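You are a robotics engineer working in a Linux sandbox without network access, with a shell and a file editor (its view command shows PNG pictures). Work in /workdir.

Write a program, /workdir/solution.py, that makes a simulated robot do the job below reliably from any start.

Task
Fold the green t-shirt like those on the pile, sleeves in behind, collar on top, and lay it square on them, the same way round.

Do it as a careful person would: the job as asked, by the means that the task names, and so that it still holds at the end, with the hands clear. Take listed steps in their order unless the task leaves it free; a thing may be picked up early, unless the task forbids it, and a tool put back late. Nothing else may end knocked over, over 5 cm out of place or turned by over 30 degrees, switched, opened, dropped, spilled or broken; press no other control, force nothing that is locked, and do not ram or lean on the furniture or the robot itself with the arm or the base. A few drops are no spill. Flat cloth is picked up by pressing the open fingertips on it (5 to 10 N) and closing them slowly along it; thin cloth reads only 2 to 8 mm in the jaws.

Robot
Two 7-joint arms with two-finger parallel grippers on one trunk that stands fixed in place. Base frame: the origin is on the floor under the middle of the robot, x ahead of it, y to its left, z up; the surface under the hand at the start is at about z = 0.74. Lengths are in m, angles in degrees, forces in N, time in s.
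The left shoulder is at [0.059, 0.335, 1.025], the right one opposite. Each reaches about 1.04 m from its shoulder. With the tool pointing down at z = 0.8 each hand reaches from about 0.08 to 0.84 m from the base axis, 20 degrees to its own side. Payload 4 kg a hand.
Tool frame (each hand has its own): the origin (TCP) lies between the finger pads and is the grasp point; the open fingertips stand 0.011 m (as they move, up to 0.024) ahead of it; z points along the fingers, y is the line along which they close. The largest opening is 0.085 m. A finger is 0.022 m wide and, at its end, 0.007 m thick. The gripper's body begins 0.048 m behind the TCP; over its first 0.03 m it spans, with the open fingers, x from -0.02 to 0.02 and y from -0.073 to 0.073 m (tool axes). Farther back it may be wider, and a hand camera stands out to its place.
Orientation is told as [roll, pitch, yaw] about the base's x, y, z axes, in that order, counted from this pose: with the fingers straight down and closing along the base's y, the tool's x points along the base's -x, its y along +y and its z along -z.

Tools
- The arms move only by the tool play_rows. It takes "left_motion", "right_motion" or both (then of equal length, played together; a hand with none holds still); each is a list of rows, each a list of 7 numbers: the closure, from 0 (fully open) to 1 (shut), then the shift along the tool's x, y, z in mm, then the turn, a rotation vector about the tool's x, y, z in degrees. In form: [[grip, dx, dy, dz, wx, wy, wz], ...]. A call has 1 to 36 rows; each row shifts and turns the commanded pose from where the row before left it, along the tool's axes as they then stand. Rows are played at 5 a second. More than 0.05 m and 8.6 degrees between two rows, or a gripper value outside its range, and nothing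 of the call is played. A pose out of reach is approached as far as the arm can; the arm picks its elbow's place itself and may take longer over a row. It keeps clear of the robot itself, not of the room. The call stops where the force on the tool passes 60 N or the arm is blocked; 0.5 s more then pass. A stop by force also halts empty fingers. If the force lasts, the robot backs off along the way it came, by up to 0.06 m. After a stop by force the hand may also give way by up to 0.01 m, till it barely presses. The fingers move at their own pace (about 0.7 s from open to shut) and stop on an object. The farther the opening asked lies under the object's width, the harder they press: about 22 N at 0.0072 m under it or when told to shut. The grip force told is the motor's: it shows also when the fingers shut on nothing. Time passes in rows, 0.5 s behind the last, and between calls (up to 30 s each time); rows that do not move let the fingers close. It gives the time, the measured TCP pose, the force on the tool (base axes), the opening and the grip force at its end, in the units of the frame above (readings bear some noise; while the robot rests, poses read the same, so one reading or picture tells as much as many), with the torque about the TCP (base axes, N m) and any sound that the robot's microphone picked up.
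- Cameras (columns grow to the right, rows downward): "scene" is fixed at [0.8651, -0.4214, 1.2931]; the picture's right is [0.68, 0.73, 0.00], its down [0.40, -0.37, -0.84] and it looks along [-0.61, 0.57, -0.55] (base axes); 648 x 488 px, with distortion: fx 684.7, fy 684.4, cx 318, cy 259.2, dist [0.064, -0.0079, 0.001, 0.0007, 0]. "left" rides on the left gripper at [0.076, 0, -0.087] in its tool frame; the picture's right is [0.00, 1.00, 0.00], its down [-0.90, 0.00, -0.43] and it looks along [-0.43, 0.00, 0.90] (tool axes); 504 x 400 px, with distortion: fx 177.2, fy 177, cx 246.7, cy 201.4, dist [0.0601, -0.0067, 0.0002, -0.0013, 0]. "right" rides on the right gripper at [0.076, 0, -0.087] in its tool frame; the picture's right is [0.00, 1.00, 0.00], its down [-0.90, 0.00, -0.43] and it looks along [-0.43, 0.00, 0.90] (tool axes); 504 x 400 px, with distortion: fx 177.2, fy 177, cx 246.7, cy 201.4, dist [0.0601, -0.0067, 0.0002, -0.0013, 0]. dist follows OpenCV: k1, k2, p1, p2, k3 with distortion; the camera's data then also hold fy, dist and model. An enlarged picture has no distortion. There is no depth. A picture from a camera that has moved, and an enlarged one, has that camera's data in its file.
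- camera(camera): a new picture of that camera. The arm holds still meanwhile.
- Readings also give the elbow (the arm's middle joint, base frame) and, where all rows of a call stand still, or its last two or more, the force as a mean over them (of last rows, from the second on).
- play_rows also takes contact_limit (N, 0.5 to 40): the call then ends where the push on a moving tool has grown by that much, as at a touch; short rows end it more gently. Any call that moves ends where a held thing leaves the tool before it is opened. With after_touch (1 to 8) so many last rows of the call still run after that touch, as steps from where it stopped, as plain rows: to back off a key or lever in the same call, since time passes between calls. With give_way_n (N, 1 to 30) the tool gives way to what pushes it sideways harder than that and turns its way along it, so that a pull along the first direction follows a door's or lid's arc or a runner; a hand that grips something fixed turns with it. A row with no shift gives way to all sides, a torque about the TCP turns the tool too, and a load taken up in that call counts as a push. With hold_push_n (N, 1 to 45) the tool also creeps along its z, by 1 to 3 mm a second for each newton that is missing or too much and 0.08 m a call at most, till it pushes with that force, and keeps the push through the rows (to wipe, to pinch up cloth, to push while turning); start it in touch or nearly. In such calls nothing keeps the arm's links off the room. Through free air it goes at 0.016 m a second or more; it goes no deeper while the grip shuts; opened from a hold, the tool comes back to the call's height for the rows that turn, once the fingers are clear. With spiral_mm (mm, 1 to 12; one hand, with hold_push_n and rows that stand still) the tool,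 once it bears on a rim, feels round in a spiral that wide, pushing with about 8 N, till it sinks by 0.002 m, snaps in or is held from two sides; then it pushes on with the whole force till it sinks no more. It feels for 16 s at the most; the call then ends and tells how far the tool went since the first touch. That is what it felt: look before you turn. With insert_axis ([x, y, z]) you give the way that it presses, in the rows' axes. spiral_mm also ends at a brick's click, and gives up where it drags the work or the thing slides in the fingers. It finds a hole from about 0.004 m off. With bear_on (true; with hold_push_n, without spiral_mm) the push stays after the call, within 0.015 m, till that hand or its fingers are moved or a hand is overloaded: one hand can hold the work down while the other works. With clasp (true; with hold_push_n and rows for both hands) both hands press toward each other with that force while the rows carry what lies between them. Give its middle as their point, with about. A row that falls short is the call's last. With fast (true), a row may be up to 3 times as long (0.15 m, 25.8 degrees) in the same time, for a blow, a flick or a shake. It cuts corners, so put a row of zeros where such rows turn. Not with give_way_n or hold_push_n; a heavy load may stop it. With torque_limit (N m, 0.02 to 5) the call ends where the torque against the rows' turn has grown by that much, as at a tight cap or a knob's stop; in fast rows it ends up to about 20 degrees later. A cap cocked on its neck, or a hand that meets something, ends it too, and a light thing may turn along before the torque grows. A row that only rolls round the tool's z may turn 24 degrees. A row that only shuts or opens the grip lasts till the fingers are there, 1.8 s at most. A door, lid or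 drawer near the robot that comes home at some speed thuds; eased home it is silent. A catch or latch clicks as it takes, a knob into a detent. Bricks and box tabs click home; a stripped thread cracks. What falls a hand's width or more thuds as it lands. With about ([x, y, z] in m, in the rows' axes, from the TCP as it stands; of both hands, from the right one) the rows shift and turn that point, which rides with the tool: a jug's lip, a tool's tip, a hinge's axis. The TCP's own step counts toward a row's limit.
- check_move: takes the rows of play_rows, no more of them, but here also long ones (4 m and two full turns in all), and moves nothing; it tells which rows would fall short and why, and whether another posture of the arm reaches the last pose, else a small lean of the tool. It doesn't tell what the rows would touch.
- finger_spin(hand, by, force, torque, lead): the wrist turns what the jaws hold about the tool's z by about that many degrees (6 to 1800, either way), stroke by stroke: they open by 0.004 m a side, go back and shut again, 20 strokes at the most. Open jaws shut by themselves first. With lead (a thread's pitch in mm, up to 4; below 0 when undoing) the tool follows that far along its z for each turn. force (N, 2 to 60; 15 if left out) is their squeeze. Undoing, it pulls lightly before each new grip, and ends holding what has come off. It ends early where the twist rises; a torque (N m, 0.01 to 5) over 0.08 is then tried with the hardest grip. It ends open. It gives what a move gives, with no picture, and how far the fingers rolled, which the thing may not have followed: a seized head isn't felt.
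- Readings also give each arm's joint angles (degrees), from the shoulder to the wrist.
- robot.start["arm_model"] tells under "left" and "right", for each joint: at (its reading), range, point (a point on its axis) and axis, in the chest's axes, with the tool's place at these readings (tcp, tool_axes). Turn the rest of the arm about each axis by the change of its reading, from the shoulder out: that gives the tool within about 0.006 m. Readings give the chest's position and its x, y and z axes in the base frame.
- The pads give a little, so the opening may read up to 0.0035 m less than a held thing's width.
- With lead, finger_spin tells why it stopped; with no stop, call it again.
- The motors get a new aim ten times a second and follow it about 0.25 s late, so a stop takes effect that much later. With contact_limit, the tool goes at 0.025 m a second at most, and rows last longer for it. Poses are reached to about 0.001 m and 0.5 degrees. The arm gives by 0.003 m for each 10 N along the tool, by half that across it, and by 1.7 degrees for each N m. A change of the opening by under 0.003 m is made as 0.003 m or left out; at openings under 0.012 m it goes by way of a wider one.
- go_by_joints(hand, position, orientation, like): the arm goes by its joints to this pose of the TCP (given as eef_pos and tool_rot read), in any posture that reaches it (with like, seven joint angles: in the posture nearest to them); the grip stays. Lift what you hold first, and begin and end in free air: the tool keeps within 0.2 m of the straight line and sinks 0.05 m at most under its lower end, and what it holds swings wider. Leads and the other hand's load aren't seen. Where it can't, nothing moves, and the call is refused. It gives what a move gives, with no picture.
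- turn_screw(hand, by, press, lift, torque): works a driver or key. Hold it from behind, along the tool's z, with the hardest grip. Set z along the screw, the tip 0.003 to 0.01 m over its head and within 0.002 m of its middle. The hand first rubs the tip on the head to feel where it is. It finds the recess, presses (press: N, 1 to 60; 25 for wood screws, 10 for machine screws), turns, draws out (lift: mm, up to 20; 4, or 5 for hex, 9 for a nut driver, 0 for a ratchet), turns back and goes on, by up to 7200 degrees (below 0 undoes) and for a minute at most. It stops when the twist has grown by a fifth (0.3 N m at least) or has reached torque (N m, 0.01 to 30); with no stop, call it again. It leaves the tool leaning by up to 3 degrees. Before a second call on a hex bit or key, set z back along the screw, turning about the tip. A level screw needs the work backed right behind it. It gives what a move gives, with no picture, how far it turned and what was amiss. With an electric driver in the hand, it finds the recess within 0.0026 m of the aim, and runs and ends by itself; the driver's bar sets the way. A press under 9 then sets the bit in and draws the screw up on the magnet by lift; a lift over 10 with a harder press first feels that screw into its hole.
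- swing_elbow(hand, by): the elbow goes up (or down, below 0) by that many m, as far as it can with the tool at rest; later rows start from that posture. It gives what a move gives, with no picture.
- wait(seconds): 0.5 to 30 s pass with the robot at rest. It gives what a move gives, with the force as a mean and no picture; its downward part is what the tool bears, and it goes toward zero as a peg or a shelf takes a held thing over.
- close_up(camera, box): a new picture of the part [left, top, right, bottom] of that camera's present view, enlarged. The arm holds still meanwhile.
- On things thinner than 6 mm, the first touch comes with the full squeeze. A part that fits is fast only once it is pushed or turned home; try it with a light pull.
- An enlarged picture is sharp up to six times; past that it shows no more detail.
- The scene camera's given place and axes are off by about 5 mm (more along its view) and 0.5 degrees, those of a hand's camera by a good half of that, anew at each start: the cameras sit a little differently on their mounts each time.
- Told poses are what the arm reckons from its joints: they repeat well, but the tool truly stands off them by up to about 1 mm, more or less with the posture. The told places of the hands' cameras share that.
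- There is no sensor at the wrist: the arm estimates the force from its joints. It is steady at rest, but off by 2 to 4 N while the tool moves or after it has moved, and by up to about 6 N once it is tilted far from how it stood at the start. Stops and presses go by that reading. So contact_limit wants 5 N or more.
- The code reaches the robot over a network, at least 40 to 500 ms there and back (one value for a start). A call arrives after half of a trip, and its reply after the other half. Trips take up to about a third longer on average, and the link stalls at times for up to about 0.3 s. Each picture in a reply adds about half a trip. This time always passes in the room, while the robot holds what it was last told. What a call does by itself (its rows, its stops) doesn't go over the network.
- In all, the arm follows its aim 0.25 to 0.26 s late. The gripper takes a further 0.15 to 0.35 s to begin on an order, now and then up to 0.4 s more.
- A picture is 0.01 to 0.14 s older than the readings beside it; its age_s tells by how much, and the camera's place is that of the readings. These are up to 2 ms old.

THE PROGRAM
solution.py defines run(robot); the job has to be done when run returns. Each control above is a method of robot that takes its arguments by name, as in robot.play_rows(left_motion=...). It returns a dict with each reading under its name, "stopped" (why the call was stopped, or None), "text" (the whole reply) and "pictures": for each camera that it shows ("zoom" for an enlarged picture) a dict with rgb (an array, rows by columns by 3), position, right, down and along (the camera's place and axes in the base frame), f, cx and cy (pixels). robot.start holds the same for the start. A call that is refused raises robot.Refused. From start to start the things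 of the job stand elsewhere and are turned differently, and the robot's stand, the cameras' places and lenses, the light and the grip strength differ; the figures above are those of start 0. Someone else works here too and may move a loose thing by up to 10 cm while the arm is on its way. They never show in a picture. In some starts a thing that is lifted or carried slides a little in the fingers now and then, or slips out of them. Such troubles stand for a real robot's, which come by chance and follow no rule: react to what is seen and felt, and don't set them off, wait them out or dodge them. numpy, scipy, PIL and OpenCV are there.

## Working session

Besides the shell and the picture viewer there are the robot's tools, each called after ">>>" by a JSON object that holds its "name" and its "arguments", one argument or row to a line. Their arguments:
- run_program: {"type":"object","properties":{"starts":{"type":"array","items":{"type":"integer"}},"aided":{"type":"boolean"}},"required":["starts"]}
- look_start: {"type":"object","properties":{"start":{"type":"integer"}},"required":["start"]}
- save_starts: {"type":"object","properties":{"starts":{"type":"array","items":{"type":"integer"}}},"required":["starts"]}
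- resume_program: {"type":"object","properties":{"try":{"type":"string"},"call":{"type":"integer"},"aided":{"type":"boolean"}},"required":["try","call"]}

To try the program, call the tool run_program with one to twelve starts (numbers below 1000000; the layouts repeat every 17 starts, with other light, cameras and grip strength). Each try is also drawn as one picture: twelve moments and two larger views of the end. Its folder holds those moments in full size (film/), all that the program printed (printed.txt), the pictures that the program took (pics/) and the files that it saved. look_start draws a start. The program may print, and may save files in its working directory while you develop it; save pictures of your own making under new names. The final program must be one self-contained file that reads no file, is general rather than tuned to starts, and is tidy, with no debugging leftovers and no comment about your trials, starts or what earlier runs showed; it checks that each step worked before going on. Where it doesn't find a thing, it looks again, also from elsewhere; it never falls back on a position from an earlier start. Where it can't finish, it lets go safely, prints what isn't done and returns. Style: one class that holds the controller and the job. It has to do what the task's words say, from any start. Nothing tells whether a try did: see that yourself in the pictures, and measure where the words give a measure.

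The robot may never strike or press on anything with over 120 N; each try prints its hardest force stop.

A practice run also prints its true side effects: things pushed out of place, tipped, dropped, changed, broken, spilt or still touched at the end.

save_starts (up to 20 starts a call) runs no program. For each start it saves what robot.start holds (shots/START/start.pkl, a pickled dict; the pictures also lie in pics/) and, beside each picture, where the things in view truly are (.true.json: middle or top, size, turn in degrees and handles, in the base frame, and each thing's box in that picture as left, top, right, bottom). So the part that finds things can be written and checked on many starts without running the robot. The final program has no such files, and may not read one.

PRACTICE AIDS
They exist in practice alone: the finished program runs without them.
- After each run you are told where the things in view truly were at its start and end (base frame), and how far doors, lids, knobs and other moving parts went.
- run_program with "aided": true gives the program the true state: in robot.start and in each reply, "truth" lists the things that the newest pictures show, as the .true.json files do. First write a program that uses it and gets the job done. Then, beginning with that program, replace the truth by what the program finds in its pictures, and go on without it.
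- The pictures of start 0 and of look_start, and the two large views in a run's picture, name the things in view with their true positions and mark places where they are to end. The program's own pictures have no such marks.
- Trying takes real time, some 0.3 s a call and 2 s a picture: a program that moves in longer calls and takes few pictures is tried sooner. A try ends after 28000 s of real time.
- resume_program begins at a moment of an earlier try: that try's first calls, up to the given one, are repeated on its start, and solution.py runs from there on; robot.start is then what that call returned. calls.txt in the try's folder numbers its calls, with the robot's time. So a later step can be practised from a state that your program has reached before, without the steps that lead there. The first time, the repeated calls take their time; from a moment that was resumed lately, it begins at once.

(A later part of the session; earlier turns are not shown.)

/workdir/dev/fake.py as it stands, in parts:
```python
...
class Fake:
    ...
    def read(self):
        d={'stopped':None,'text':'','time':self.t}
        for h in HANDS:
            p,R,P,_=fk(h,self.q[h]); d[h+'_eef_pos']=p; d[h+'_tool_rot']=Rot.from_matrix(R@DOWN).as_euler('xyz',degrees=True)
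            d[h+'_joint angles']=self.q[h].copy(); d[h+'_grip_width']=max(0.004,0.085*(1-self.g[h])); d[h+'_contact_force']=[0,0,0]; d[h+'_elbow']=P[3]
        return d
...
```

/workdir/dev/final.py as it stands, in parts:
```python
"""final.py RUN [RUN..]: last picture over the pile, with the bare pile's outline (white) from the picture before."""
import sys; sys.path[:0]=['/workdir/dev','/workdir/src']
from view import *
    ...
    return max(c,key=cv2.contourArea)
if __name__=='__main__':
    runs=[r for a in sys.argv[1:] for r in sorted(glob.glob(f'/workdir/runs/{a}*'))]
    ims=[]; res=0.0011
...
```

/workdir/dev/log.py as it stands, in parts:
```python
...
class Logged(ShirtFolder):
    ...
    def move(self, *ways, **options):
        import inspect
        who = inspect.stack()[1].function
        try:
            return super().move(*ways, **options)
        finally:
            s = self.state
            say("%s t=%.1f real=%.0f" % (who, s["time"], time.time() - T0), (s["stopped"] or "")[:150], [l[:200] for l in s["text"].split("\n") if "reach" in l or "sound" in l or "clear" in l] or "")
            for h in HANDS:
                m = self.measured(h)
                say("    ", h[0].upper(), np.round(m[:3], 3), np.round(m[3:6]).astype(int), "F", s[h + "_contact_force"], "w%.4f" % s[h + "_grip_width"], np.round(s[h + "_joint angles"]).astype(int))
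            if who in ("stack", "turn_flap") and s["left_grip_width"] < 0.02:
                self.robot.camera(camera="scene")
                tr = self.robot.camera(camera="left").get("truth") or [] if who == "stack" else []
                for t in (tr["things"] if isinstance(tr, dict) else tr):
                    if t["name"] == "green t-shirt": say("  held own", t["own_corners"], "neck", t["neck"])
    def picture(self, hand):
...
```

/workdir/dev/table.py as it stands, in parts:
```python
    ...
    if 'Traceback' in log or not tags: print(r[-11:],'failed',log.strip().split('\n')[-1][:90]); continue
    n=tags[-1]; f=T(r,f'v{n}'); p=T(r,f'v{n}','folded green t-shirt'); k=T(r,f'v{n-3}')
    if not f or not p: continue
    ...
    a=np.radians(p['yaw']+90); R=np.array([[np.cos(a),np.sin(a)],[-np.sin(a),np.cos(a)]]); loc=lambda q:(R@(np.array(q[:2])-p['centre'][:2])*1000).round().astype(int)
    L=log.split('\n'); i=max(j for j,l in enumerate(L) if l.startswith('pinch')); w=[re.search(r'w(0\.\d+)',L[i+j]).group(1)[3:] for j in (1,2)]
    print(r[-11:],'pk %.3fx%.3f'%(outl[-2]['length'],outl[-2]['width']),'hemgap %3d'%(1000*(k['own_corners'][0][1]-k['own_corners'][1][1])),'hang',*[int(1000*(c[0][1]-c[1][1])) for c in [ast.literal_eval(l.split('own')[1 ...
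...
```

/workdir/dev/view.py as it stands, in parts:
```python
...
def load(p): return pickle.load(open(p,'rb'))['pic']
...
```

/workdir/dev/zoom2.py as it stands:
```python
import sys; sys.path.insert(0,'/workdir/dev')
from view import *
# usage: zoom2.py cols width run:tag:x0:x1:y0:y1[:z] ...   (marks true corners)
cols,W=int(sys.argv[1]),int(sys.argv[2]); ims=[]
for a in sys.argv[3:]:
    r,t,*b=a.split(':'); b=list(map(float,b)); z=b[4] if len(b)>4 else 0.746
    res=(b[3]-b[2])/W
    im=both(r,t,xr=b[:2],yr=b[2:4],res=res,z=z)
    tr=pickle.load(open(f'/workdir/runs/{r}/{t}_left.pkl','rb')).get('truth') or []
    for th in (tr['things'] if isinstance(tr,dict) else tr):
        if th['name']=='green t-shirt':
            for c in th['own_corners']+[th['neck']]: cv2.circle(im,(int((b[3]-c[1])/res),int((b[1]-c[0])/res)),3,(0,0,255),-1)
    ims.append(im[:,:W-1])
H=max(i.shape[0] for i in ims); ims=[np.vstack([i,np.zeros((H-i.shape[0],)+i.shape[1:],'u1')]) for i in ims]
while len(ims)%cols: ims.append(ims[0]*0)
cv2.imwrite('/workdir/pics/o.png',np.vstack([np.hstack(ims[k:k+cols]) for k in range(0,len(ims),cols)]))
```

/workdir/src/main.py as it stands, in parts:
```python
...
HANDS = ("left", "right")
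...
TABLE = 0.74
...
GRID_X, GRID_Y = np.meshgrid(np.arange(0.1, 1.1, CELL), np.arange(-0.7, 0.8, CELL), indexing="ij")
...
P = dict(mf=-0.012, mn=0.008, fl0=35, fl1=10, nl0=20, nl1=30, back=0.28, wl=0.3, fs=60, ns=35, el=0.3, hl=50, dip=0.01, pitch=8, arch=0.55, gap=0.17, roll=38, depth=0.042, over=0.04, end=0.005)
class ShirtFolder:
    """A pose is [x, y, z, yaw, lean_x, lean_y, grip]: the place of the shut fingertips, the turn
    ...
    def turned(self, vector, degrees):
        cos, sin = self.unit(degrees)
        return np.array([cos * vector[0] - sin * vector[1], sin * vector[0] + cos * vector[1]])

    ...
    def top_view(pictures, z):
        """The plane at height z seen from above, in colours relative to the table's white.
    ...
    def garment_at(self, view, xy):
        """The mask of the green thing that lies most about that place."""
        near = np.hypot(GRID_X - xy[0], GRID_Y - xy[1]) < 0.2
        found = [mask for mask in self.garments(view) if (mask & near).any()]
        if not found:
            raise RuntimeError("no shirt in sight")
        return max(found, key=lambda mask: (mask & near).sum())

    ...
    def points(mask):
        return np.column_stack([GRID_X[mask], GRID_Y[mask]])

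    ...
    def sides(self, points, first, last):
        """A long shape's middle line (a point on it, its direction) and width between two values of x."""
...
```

View /workdir/pics/f.png

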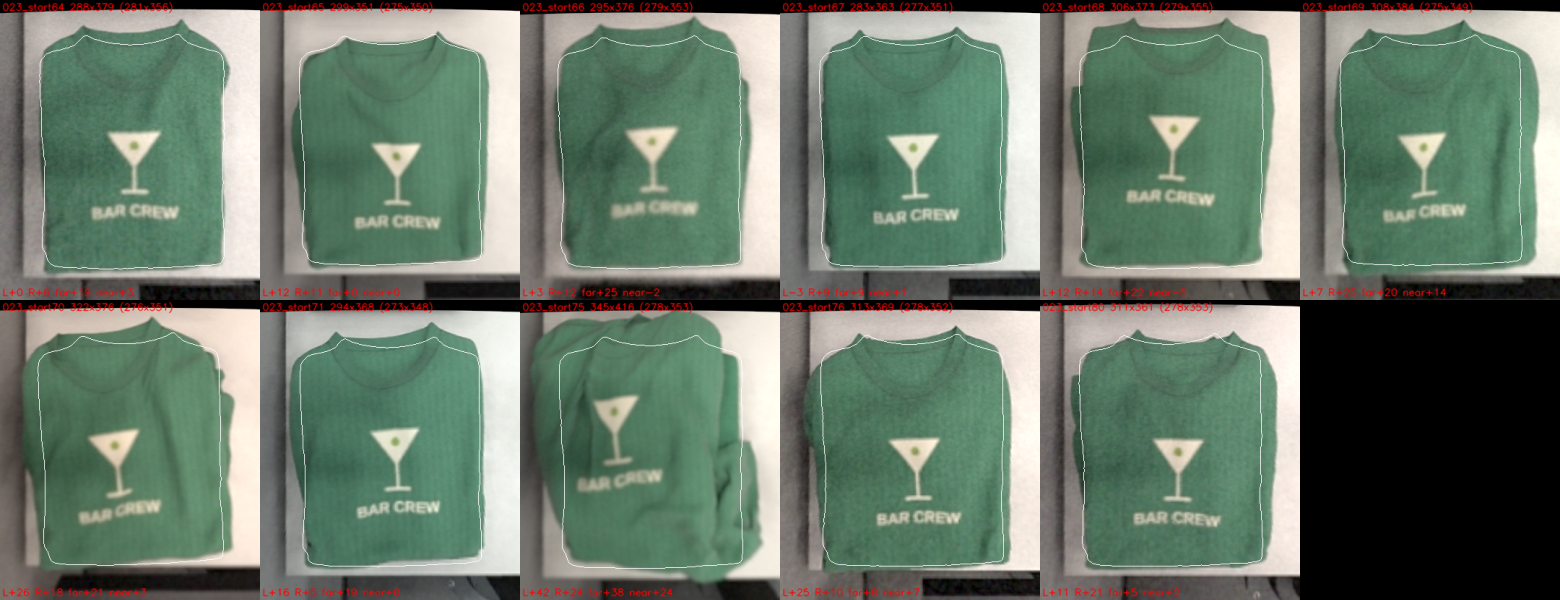

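View /workdir/pics/o.png

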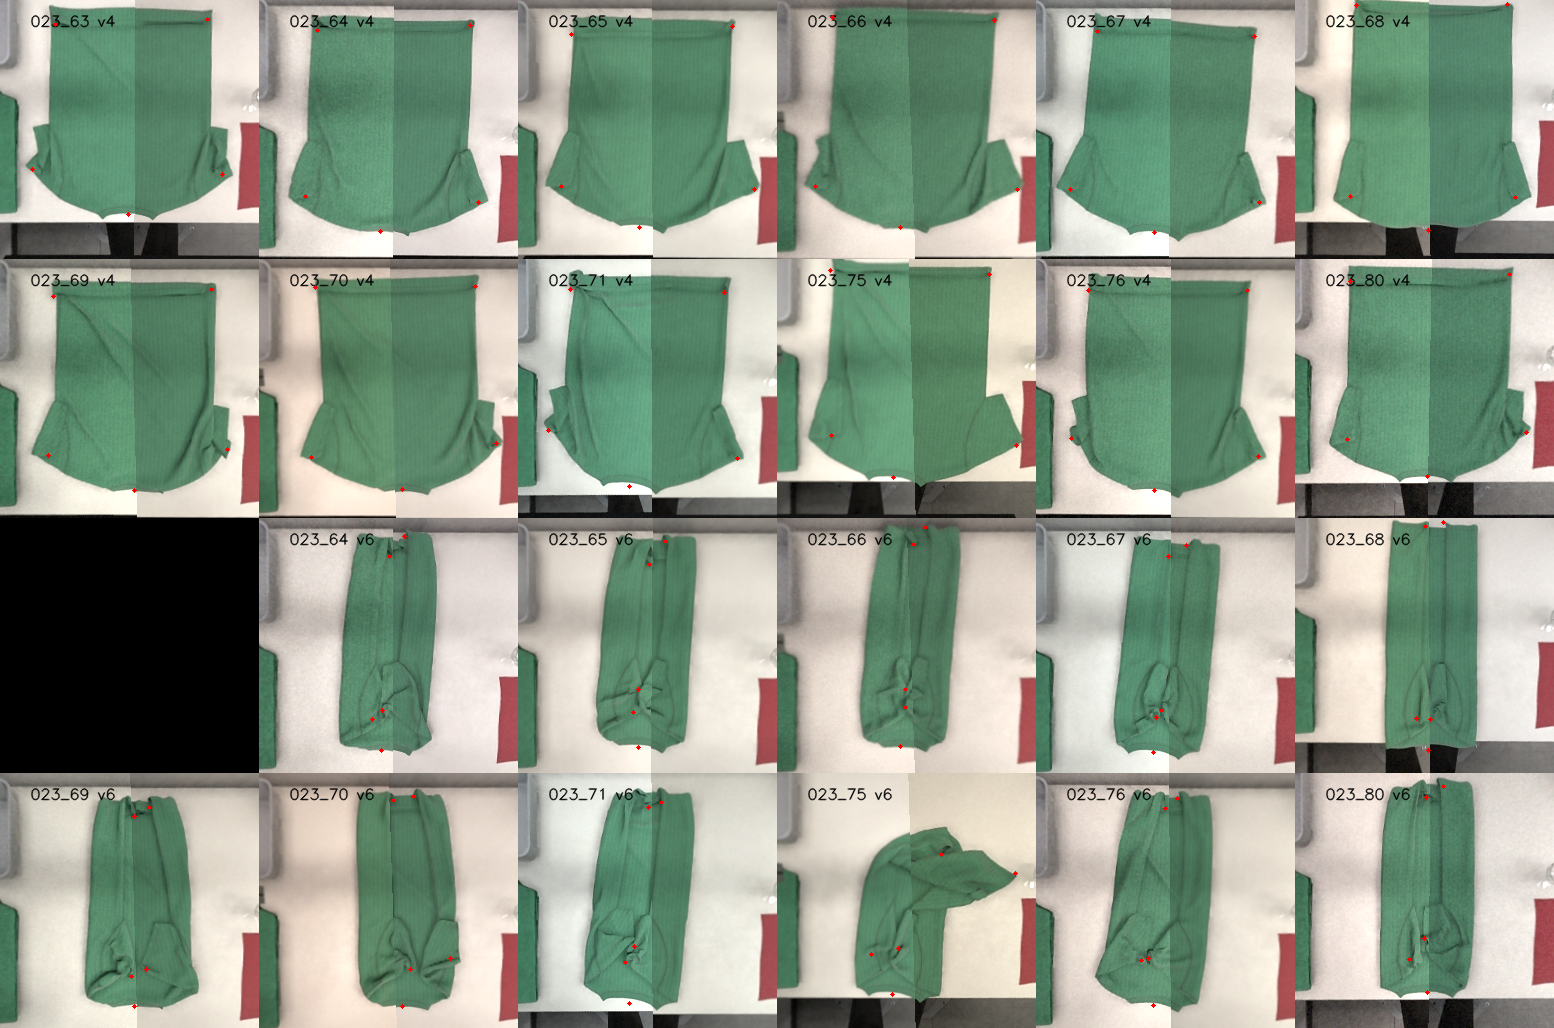

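```bash
cd /workdir && grep -A24 "view 5" runs/023_start75/log.txt | cut -c1-190; python3 dev/zoom2.py 4 390 023_start75:v5:0.26:1.02:-0.52:0.24 023_start69:v5:0.22:0.98:-0.46:0.3 023_start70:v5:0.22:0.98:-0.52:0.24 023_start76:v5:0.22:0.98:-0.36:0.4 023_start69:v6:0.22:0.62:-0.28:0.12 023_start69:v7:0.22:0.66:-0.28:0.12 023_start70:v6:0.22:0.62:-0.34:0.06 023_start70:v7:0.22:0.66:-0.34:0.06
```

```text
  view 5 own [[0.904, -0.131, 0.773], [0.915, -0.37, 0.754], [0.416, -0.449, 0.748], [0.439, -0.027, 0.745]] neck [0.322, -0.088, 0.742] mid [0.623, -0.159, 0.746] top 0.792
  == measure_side {'middle': [0.727, -0.139], 'along': [0.997, -0.074], 'width': 0.361, 'hem': [0.917, -0.358], 'sleeve': [0.421, -0.416]}
fold_side t=140.9 real=661  
     L [ 0.429 -0.155  0.847] [126   9 -12] F [-0.4, 1.5, -1.3] w0.0421 [52 39 -1 86  1 40  1]
     R [ 0.922 -0.378  0.847] [-185   45   -3] F [-0.9, 1.8, 0.8] w0.0363 [  0  58   7  62 -14  15   8]
fold_side t=153.6 real=669  
     L [ 0.409 -0.434  0.809] [126  29 -40] F [-0.9, 2.8, -0.9] w0.0421 [  69   60   -2   73   97   14 -106]
     R [ 0.923 -0.377  0.807] [-185   45   -4] F [-1.3, 0.3, 2.6] w0.0363 [-24  75 -58  62  98  37 -57]
pinch t=155.9 real=678  
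     L [ 0.408 -0.435  0.754] [126  29 -40] F [-0.5, 1.7, -0.8] w0.0421 [  67   65   -7   72  115   17 -122]
     R [ 0.922 -0.378  0.755] [-184   45   -3] F [-0.7, 1.2, 0.1] w0.0363 [-24  79 -55  62 104  34 -62]
pinch t=158.0 real=696  
     L [ 0.43  -0.427  0.749] [126  29 -40] F [-1.1, 1.0, 0.2] w0.0023 [  64   66   -8   72  118   17 -122]
     R [ 0.928 -0.358  0.749] [-184   45   -3] F [-0.7, 0.3, 4.4] w0.0000 [-21  80 -55  60 105  34 -63]
pinch t=159.3 real=706  
     L [ 0.429 -0.427  0.749] [126  29 -40] F [-0.9, 1.2, 1.0] w0.0023 [  64   66   -8   72  118   17 -122]
     R [ 0.928 -0.358  0.778] [-184   45   -3] F [0.2, 1.6, 1.5] w0.0000 [-22  77 -56  60 101  36 -60]
pinch t=161.5 real=724  
     L [ 0.429 -0.427  0.749] [126  29 -40] F [-0.8, 1.3, 1.3] w0.0023 [  64   66   -8   72  118   17 -122]
     R [ 0.924 -0.366  0.753] [-184   44   -4] F [0.2, 1.0, 2.3] w0.0359 [-22  79 -55  61 104  35 -63]
pinch t=164.1 real=744  
     L [ 0.429 -0.427  0.749] [126  29 -40] F [-0.6, 0.9, 1.0] w0.0023 [  64   66   -8   72  118   17 -122]
     R [ 0.931 -0.346  0.75 ] [-184   45   -3] F [-0.4, 2.5, 6.6] w0.0039 [-20  79 -54  59 104  35 -64]
turn_flap t=169.2 real=801  
     L [ 0.455 -0.1    0.761] [226   9 -12] F [-0.4, 0.9, -0.1] w0.0023 [  33   47  -22   94   30   28 -116]
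```

View /workdir/pics/o.png

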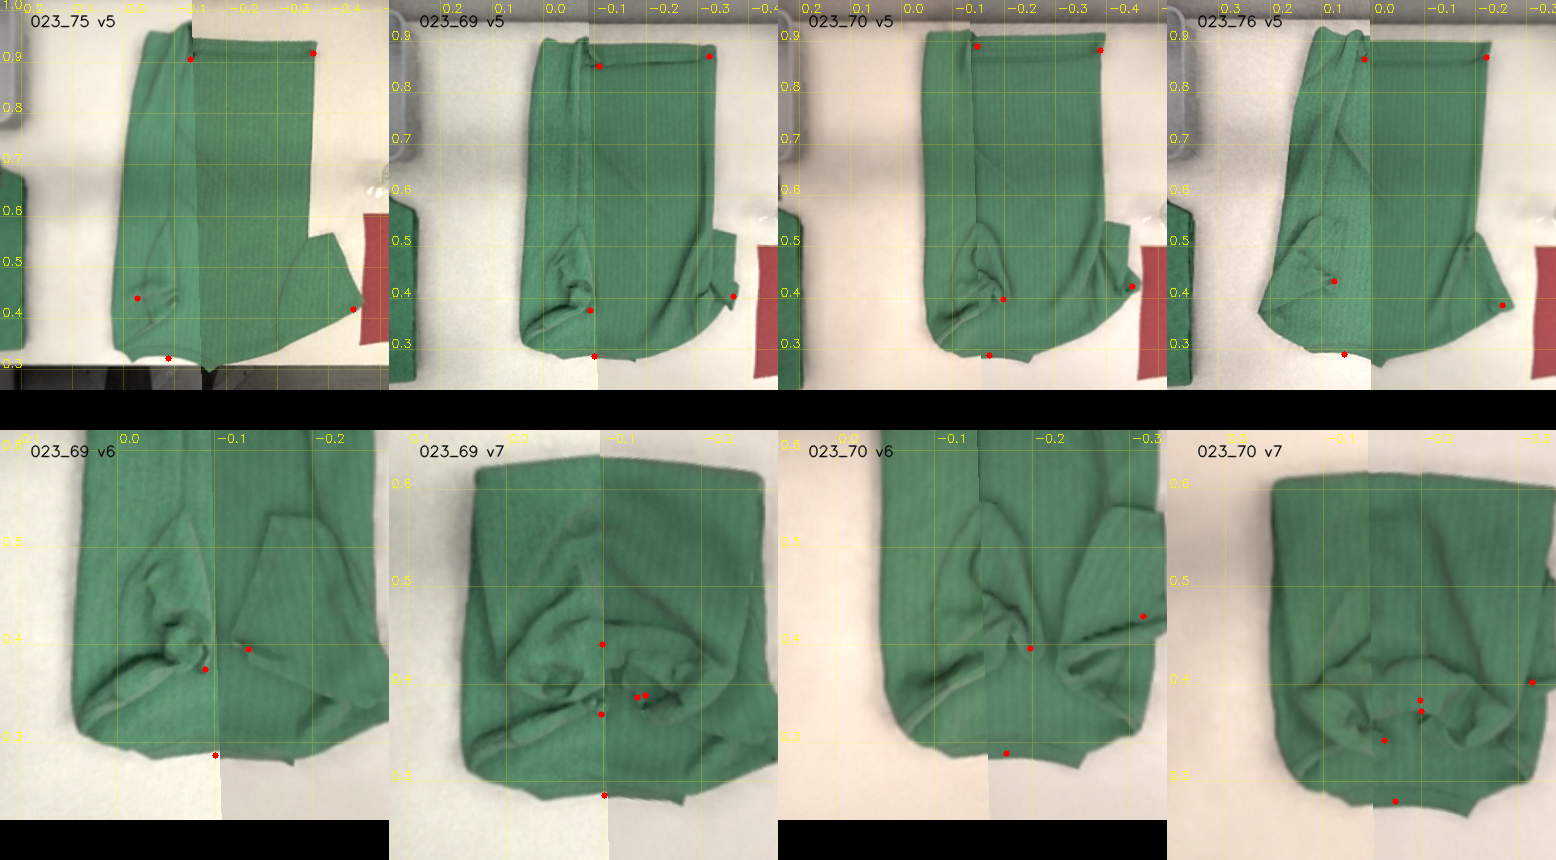

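```bash
cd /workdir && cat > dev/sleeves.py <<'E'
import sys; sys.path[:0]=['/workdir/src','/workdir/dev']
import glob,pickle,os,ast,re
from main import *
k=ShirtFolder.__new__(ShirtFolder)
def shape(r,tag):
    ds=[pickle.load(open(f'{r}/{tag}_{h}.pkl','rb')) for h in HANDS]
    tr=ds[0]['truth']; tr=tr['things'] if isinstance(tr,dict) else tr
    t=next(t for t in tr if t['name']=='green t-shirt'); p=[q for q in tr if q['name']=='folded green t-shirt']
    v=k.top_view([d['pic'] for d in ds],TABLE+0.006)
    if p: v[GRID_Y>p[0]['centre'][1]-0.145]=0
    return k.points(k.garment_at(v,t['centre'][:2])),t
if __name__=='__main__':
  out=[]
  for r in [r for a in sys.argv[1:] for r in sorted(glob.glob(f'/workdir/runs/{a}*'))]:
    log=open(r+'/log.txt').read()
    ms=[ast.literal_eval(l.split('measure_side')[1].strip()) for l in log.split('\n') if '== measure_side' in l]
    flaps=[re.findall(r'\[ ?([-\d. ]+)\]',a)[0:1]+re.findall(r'\[ ?([-\d. ]+)\]',b)[0:1]+re.findall(r'w(0\.\d+)',a+b) for a,b in re.findall(r'turn_flap.*\n(.*)\n(.*)\n',log)]
    for i,side in enumerate((1,-1)):
        if not os.path.exists(f'{r}/v{5+i}_right.pkl') or len(ms)<=i: continue
        a,ta=shape(r,f'v{4+i}'); b,tb=shape(r,f'v{5+i}'); m=np.array(ms[i]['middle']); al=np.array(ms[i]['along']); ac=k.turned(al,90)*side
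        loc=lambda p:np.column_stack([(p-m)@al,(p-m)@ac]); A,B=loc(a),loc(b); u0=loc(np.array([ta['neck'][:2]]))[0]
        prof=lambda P,us:np.array([P[np.abs(P[:,0]-u0[0]-u)<0.003,1].max(initial=0) for u in us])
        us=np.arange(0.0,0.34,0.005); pa=prof(A,us); step=(pa[:-2]-pa[2:])[35:].max()
        own=loc(np.array([ta['own_corners'][3-i][:2]]))[0]-[u0[0],0]; held=loc(np.array([ms[i]['sleeve']]))[0]-[u0[0],0]
        res=prof(B,[0.06,0.1,0.15,0.2,0.33,0.55]); 
        out.append(dict(r=r[-11:],side=side,pa=pa,step=step,own=own,held=held,res=res,neck=u0[1],w=float(flaps[i][3-i])))
  pickle.dump(out,open('/workdir/dev/sleeves.pkl','wb'))
  for o in sorted(out,key=lambda o:o['step']):
    print(o['r'].replace('start',''),'LR'[o['side']<0],'step %2d tip %3d@%3d'%(1000*o['step'],1000*o['pa'].max(),5*o['pa'].argmax()),'own %3d %3d'%tuple(1000*o['own']),'neck %+3d'%(1000*o['neck']),'w%.1f'%(1000*o['w']),'res',*(1000*o['res']).astype(int))
E
python3 dev/sleeves.py 020 022 023
```

```text
020_50 L step  5 tip 275@110 own 101 219 neck  +5 w3.2 res 142 146 145 144 145 137
020_46 L step  5 tip 479@  0 own 105 222 neck  +5 w2.3 res 125 130 132 136 142 142
023_75 L step  5 tip 276@115 own 114 208 neck +22 w2.0 res 134 139 137 136 132 114
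020_36 L step  5 tip 284@105 own  95 236 neck  -5 w2.5 res 133 137 140 138 141 137
022_59 L step  5 tip 278@100 own 105 222 neck  +6 w1.9 res 120 127 129 127 126 118
023_67 L step  5 tip 302@115 own 103 261 neck  +4 w3.0 res 128 132 132 130 126 121
020_34 L step  5 tip 287@105 own 106 239 neck  +2 w3.1 res 144 146 145 143 141 141
023_65 L step  5 tip 287@120 own 104 239 neck  +5 w3.3 res 130 134 139 136 133 113
022_60 L step  5 tip 285@125 own 104 231 neck  +8 w3.2 res 134 138 138 136 134 121
023_80 L step  5 tip 282@ 90 own  99 229 neck  -6 w2.0 res 133 134 135 135 136 125
020_35 L step  5 tip 277@105 own  95 225 neck  +1 w3.2 res 132 135 134 131 132 127
023_68 L step  5 tip 278@ 95 own  95 232 neck  +1 w2.2 res 129 130 131 128 132 124
023_69 L step  5 tip 296@105 own  97 246 neck  -8 w2.9 res 137 137 137 134 129 119
023_70 L step  6 tip 297@115 own 106 264 neck  +3 w3.2 res 123 126 128 126 120 115
020_45 L step  6 tip 294@105 own 105 252 neck  +0 w2.5 res 125 129 131 132 133 129
022_55 L step  7 tip 287@120 own 112 242 neck  +0 w2.7 res 156 157 149 147 145 123
020_40 L step  7 tip 295@105 own 101 240 neck  +2 w2.0 res 140 144 143 143 142 140
022_54 L step  7 tip 303@120 own 108 261 neck  +6 w2.6 res 141 143 143 142 137 124
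022_61 L step  7 tip 283@110 own  95 236 neck  -5 w3.2 res 129 136 135 134 128 122
023_64 L step  7 tip 280@ 95 own  93 230 neck  +7 w2.4 res 137 138 136 133 130 109
022_53 L step  7 tip 280@115 own 107 236 neck  +2 w2.3 res 139 141 140 138 135 122
020_39 L step  7 tip 292@110 own 102 251 neck  -3 w1.6 res 142 144 143 143 142 131
022_57 L step  7 tip 296@115 own 101 261 neck  +4 w3.5 res 130 134 134 130 126 123
023_68 R step  8 tip 291@100 own 100 249 neck  -3 w3.0 res 131 133 133 130 128 125
020_46 R step  8 tip 296@105 own 100 255 neck  -2 w2.3 res 139 140 140 139 139 132
020_44 L step  8 tip 294@110 own 101 250 neck  +0 w2.2 res 126 131 132 130 137 131
020_44 R step  8 tip 306@125 own 115 285 neck  +3 w3.2 res 130 134 135 134 132 134
022_52 L step  9 tip 308@125 own 107 271 neck  +3 w2.4 res 127 129 129 127 126 119
020_35 R step 10 tip 302@115 own 102 272 neck  -3 w2.7 res 74 73 67 62 53 84
022_53 R step 10 tip 309@120 own 111 284 neck  +5 w3.2 res 123 124 122 124 120 123
022_59 R step 10 tip 298@115 own 106 275 neck  -9 w2.9 res 133 134 142 146 145 129
020_50 R step 10 tip 299@115 own 105 279 neck  +0 w2.9 res 131 134 133 132 132 126
023_64 R step 11 tip 307@115 own 107 282 neck  +1 w1.9 res 146 128 130 129 129 118
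023_71 R step 11 tip 316@115 own 115 303 neck  -4 w3.1 res 133 133 134 133 134 127
020_36 R step 11 tip 320@120 own 119 299 neck  +9 w2.2 res 154 154 153 148 140 138
020_41 R step 12 tip 300@110 own 108 269 neck  -2 w3.1 res 115 118 119 120 121 121
022_52 R step 12 tip 312@115 own 115 298 neck  -7 w2.8 res 140 140 140 135 128 123
023_67 R step 12 tip 304@115 own 112 289 neck -12 w3.0 res 126 129 128 129 127 127
022_61 R step 12 tip 298@115 own 115 269 neck  +7 w2.8 res 122 129 133 135 132 123
022_51 R step 13 tip 303@105 own 107 277 neck  -6 w1.6 res 151 137 124 127 127 117
023_76 R step 15 tip 322@125 own 123 303 neck  +6 w2.3 res 137 141 144 144 141 124
022_62 L step 15 tip 290@115 own 114 244 neck  +5 w1.9 res 133 137 142 140 139 130
020_42 L step 17 tip 287@170 own 142 265 neck +23 w2.0 res 149 158 153 143 146 132
023_66 L step 21 tip 290@110 own 102 260 neck  +1 w2.4 res 120 127 130 128 127 112
023_71 L step 23 tip 280@175 own 148 267 neck +20 w2.5 res 158 158 160 153 148 125
023_76 L step 23 tip 268@165 own 140 261 neck +14 w2.1 res 171 183 167 159 144 117
022_58 L step 23 tip 302@130 own 111 266 neck  -2 w2.4 res 137 140 138 134 131 116
020_37 L step 25 tip 299@145 own 121 268 neck  +3 w2.0 res 140 142 145 143 145 130
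022_57 R step 28 tip 266@230 own 155 230 neck -11 w2.3 res 141 148 184 160 148 133
023_69 R step 34 tip 280@130 own 124 273 neck  +5 w1.6 res 188 182 163 162 158 128
023_80 R step 34 tip 303@145 own 139 296 neck +11 w3.2 res 126 132 135 135 131 122
023_70 R step 37 tip 280@135 own 123 268 neck -13 w1.2 res 135 141 156 156 151 136
020_40 R step 52 tip 343@140 own 125 340 neck  +0 w2.3 res 129 131 132 131 133 132
020_39 R step 52 tip 343@135 own 129 340 neck +10 w2.6 res 121 121 117 112 116 129
022_60 R step 52 tip 340@145 own 124 331 neck  -2 w2.7 res 119 117 115 112 110 113
022_54 R step 52 tip 327@135 own 124 315 neck  -1 w2.9 res 133 131 129 129 128 117
020_45 R step 53 tip 335@150 own 136 326 neck  -3 w2.5 res 133 131 128 128 129 123
023_65 R step 53 tip 338@150 own 136 328 neck  +2 w3.0 res 131 132 129 127 124 121
020_42 R step 53 tip 344@140 own 120 335 neck -10 w2.0 res 137 138 138 138 137 138
022_55 R step 53 tip 346@155 own 137 338 neck +12 w2.3 res 124 125 123 123 120 115
022_62 R step 54 tip 346@140 own 123 337 neck  -1 w1.9 res 119 123 122 120 122 118
022_58 R step 54 tip 343@155 own 136 332 neck  +6 w2.7 res 129 129 126 122 116 116
023_75 R step 54 tip 344@135 own 120 332 neck -20 w2.3 res 115 114 110 110 267 0
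022_56 R step 55 tip 337@150 own 137 328 neck  -8 w2.5 res 129 131 128 127 124 123
023_66 R step 57 tip 340@155 own 138 330 neck  -1 w2.0 res 126 126 125 122 121 120
022_51 L step 95 tip 461@  0 own 106 248 neck  -2 w2.0 res 122 122 125 123 125 120
020_41 L step 99 tip 485@  0 own 120 309 neck  -3 w1.9 res 133 137 136 136 137 134
022_56 L step 103 tip 442@ 30 own 105 269 neck  +9 w2.5 res 129 134 136 132 125 110
```

```bash
cd /workdir && python3 dev/zoom2.py 6 260 023_start76:v4:0.26:0.62:0.08:0.36 023_start71:v4:0.26:0.62:0.03:0.31 023_start63:v4:0.3:0.66:0.12:0.4 022_start57:v5:0.26:0.62:-0.38:-0.1 023_start69:v5:0.26:0.62:-0.43:-0.15 023_start70:v5:0.26:0.62:-0.48:-0.2 023_start76:v5:0.26:0.62:0.0:0.28 023_start71:v5:0.26:0.62:-0.05:0.23 023_start80:v5:0.3:0.66:-0.3:-0.02 022_start57:v6:0.26:0.62:-0.28:0 023_start67:v4:0.26:0.62:0.14:0.42 023_start65:v5:0.26:0.62:-0.32:-0.04
```

```text
(no output)
```

View /workdir/pics/o.png

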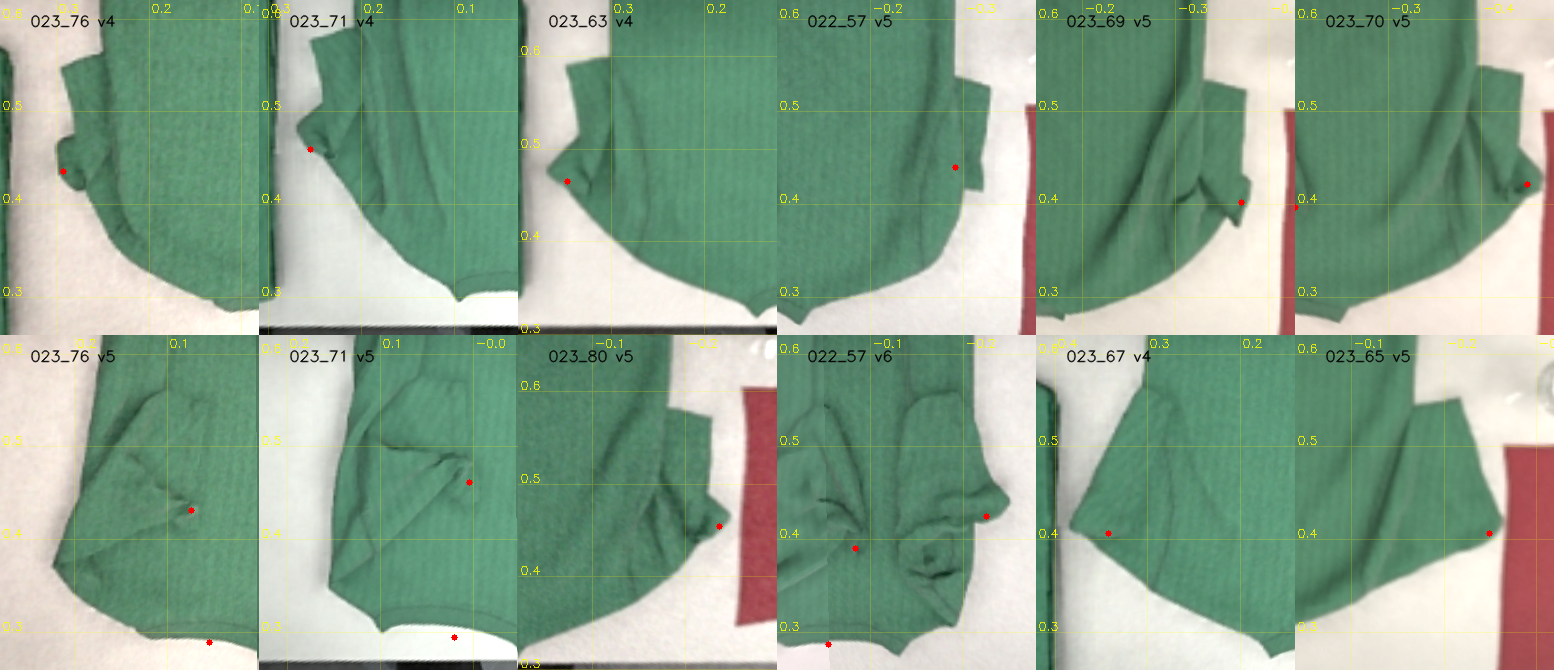

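```bash
cd /workdir && cat > dev/sl2.py <<'E'
import sys; sys.path[:0]=['/workdir/src','/workdir/dev']
from sleeves import *
old={(o['r'],o['side']):o for o in pickle.load(open('/workdir/dev/sleeves.pkl','rb'))}
rows=[]
for r in [r for a in sys.argv[1:] for r in sorted(glob.glob(f'/workdir/runs/{a}*'))]:
    a,t=shape(r,'v4'); c=a[:,0].min(); m,al,w=k.sides(a,c+0.32,c+0.54)
    for side in (1,-1):
        ac=side*k.turned(al,90); u=(a-m)@al; v=(a-m)@ac
        keep=(v<0.37); u,v=u[keep],v[keep]
        u0=u[np.abs(v-0.11)<0.012].min()
        ext=lambda d:v[np.abs(u-u0-d)<0.003].max()
        s=(u<u0+0.3); sup=(v[s]-1.0*(u[s]-u0)).max(); sup2=(v[s]-0.45*(u[s]-u0)).max()
        o=old.get((r[-11:],side))
        rows.append((sup2,'%s %s e06 %3d e08 %3d sup1 %3d sup.45 %3d e21 %3d step %s res %s'%(r[-11:].replace('start',''),'LR'[side<0],1000*ext(0.06),1000*ext(0.08),1000*sup,1000*sup2,1000*(ext(0.21)-w/2),o and int(o['step']*1000),o and int(1000*o['res'][:4].max()))))
for _,l in sorted(rows)[:34]: print(l)
E
python3 dev/sl2.py 020 022 023
```

```text
022_57 R e06 223 e08 231 sup1 167 sup.45 205 e21  36 step 28 res 184
023_71 L e06 184 e08 203 sup1 123 sup.45 205 e21  26 step 23 res 160
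023_76 L e06 208 e08 219 sup1 149 sup.45 205 e21  25 step 23 res 183
020_42 L e06 197 e08 217 sup1 141 sup.45 221 e21  22 step 17 res 158
023_69 R e06 220 e08 238 sup1 166 sup.45 225 e21  43 step 34 res 188
023_75 L e06 221 e08 248 sup1 170 sup.45 227 e21  24 step 5 res 139
023_70 R e06 227 e08 249 sup1 170 sup.45 234 e21  42 step 37 res 156
020_50 L e06 236 e08 270 sup1 189 sup.45 236 e21  16 step 5 res 146
020_35 L e06 240 e08 269 sup1 189 sup.45 236 e21  14 step 5 res 135
022_53 L e06 235 e08 266 sup1 187 sup.45 238 e21  18 step 7 res 141
023_80 R e06 223 e08 248 sup1 166 sup.45 238 e21  45 step 34 res 135
022_59 L e06 239 e08 275 sup1 193 sup.45 239 e21  20 step 5 res 129
023_63 L e06 228 e08 249 sup1 168 sup.45 240 e21  37 step None res None
020_37 L e06 216 e08 241 sup1 169 sup.45 240 e21  27 step 25 res 145
023_68 L e06 251 e08 277 sup1 196 sup.45 241 e21  19 step 5 res 131
023_64 L e06 247 e08 276 sup1 195 sup.45 241 e21  18 step 7 res 138
022_62 L e06 220 e08 245 sup1 183 sup.45 242 e21  23 step 15 res 142
022_60 L e06 237 e08 268 sup1 191 sup.45 243 e21  15 step 5 res 138
020_34 L e06 222 e08 245 sup1 190 sup.45 243 e21  21 step 5 res 146
023_80 L e06 252 e08 279 sup1 198 sup.45 243 e21  19 step 5 res 135
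022_55 L e06 223 e08 247 sup1 191 sup.45 243 e21  17 step 7 res 157
020_50 R e06 227 e08 253 sup1 186 sup.45 244 e21  24 step 10 res 134
023_65 L e06 232 e08 266 sup1 195 sup.45 245 e21  20 step 5 res 139
020_36 L e06 245 e08 281 sup1 200 sup.45 246 e21  13 step 5 res 140
022_61 L e06 245 e08 282 sup1 203 sup.45 246 e21  17 step 7 res 136
023_66 L e06 237 e08 266 sup1 196 sup.45 247 e21  30 step 21 res 130
020_45 L e06 231 e08 259 sup1 194 sup.45 248 e21  20 step 6 res 132
020_34 R e06 229 e08 264 sup1 192 sup.45 249 e21  29 step None res None
023_63 R e06 231 e08 258 sup1 187 sup.45 249 e21  50 step None res None
023_68 R e06 240 e08 274 sup1 198 sup.45 251 e21  25 step 8 res 133
020_39 L e06 242 e08 271 sup1 201 sup.45 251 e21  21 step 7 res 144
022_61 R e06 222 e08 255 sup1 193 sup.45 251 e21  31 step 12 res 135
022_58 L e06 225 e08 254 sup1 189 sup.45 251 e21  34 step 23 res 140
023_70 L e06 231 e08 264 sup1 197 sup.45 252 e21  26 step 6 res 128
```

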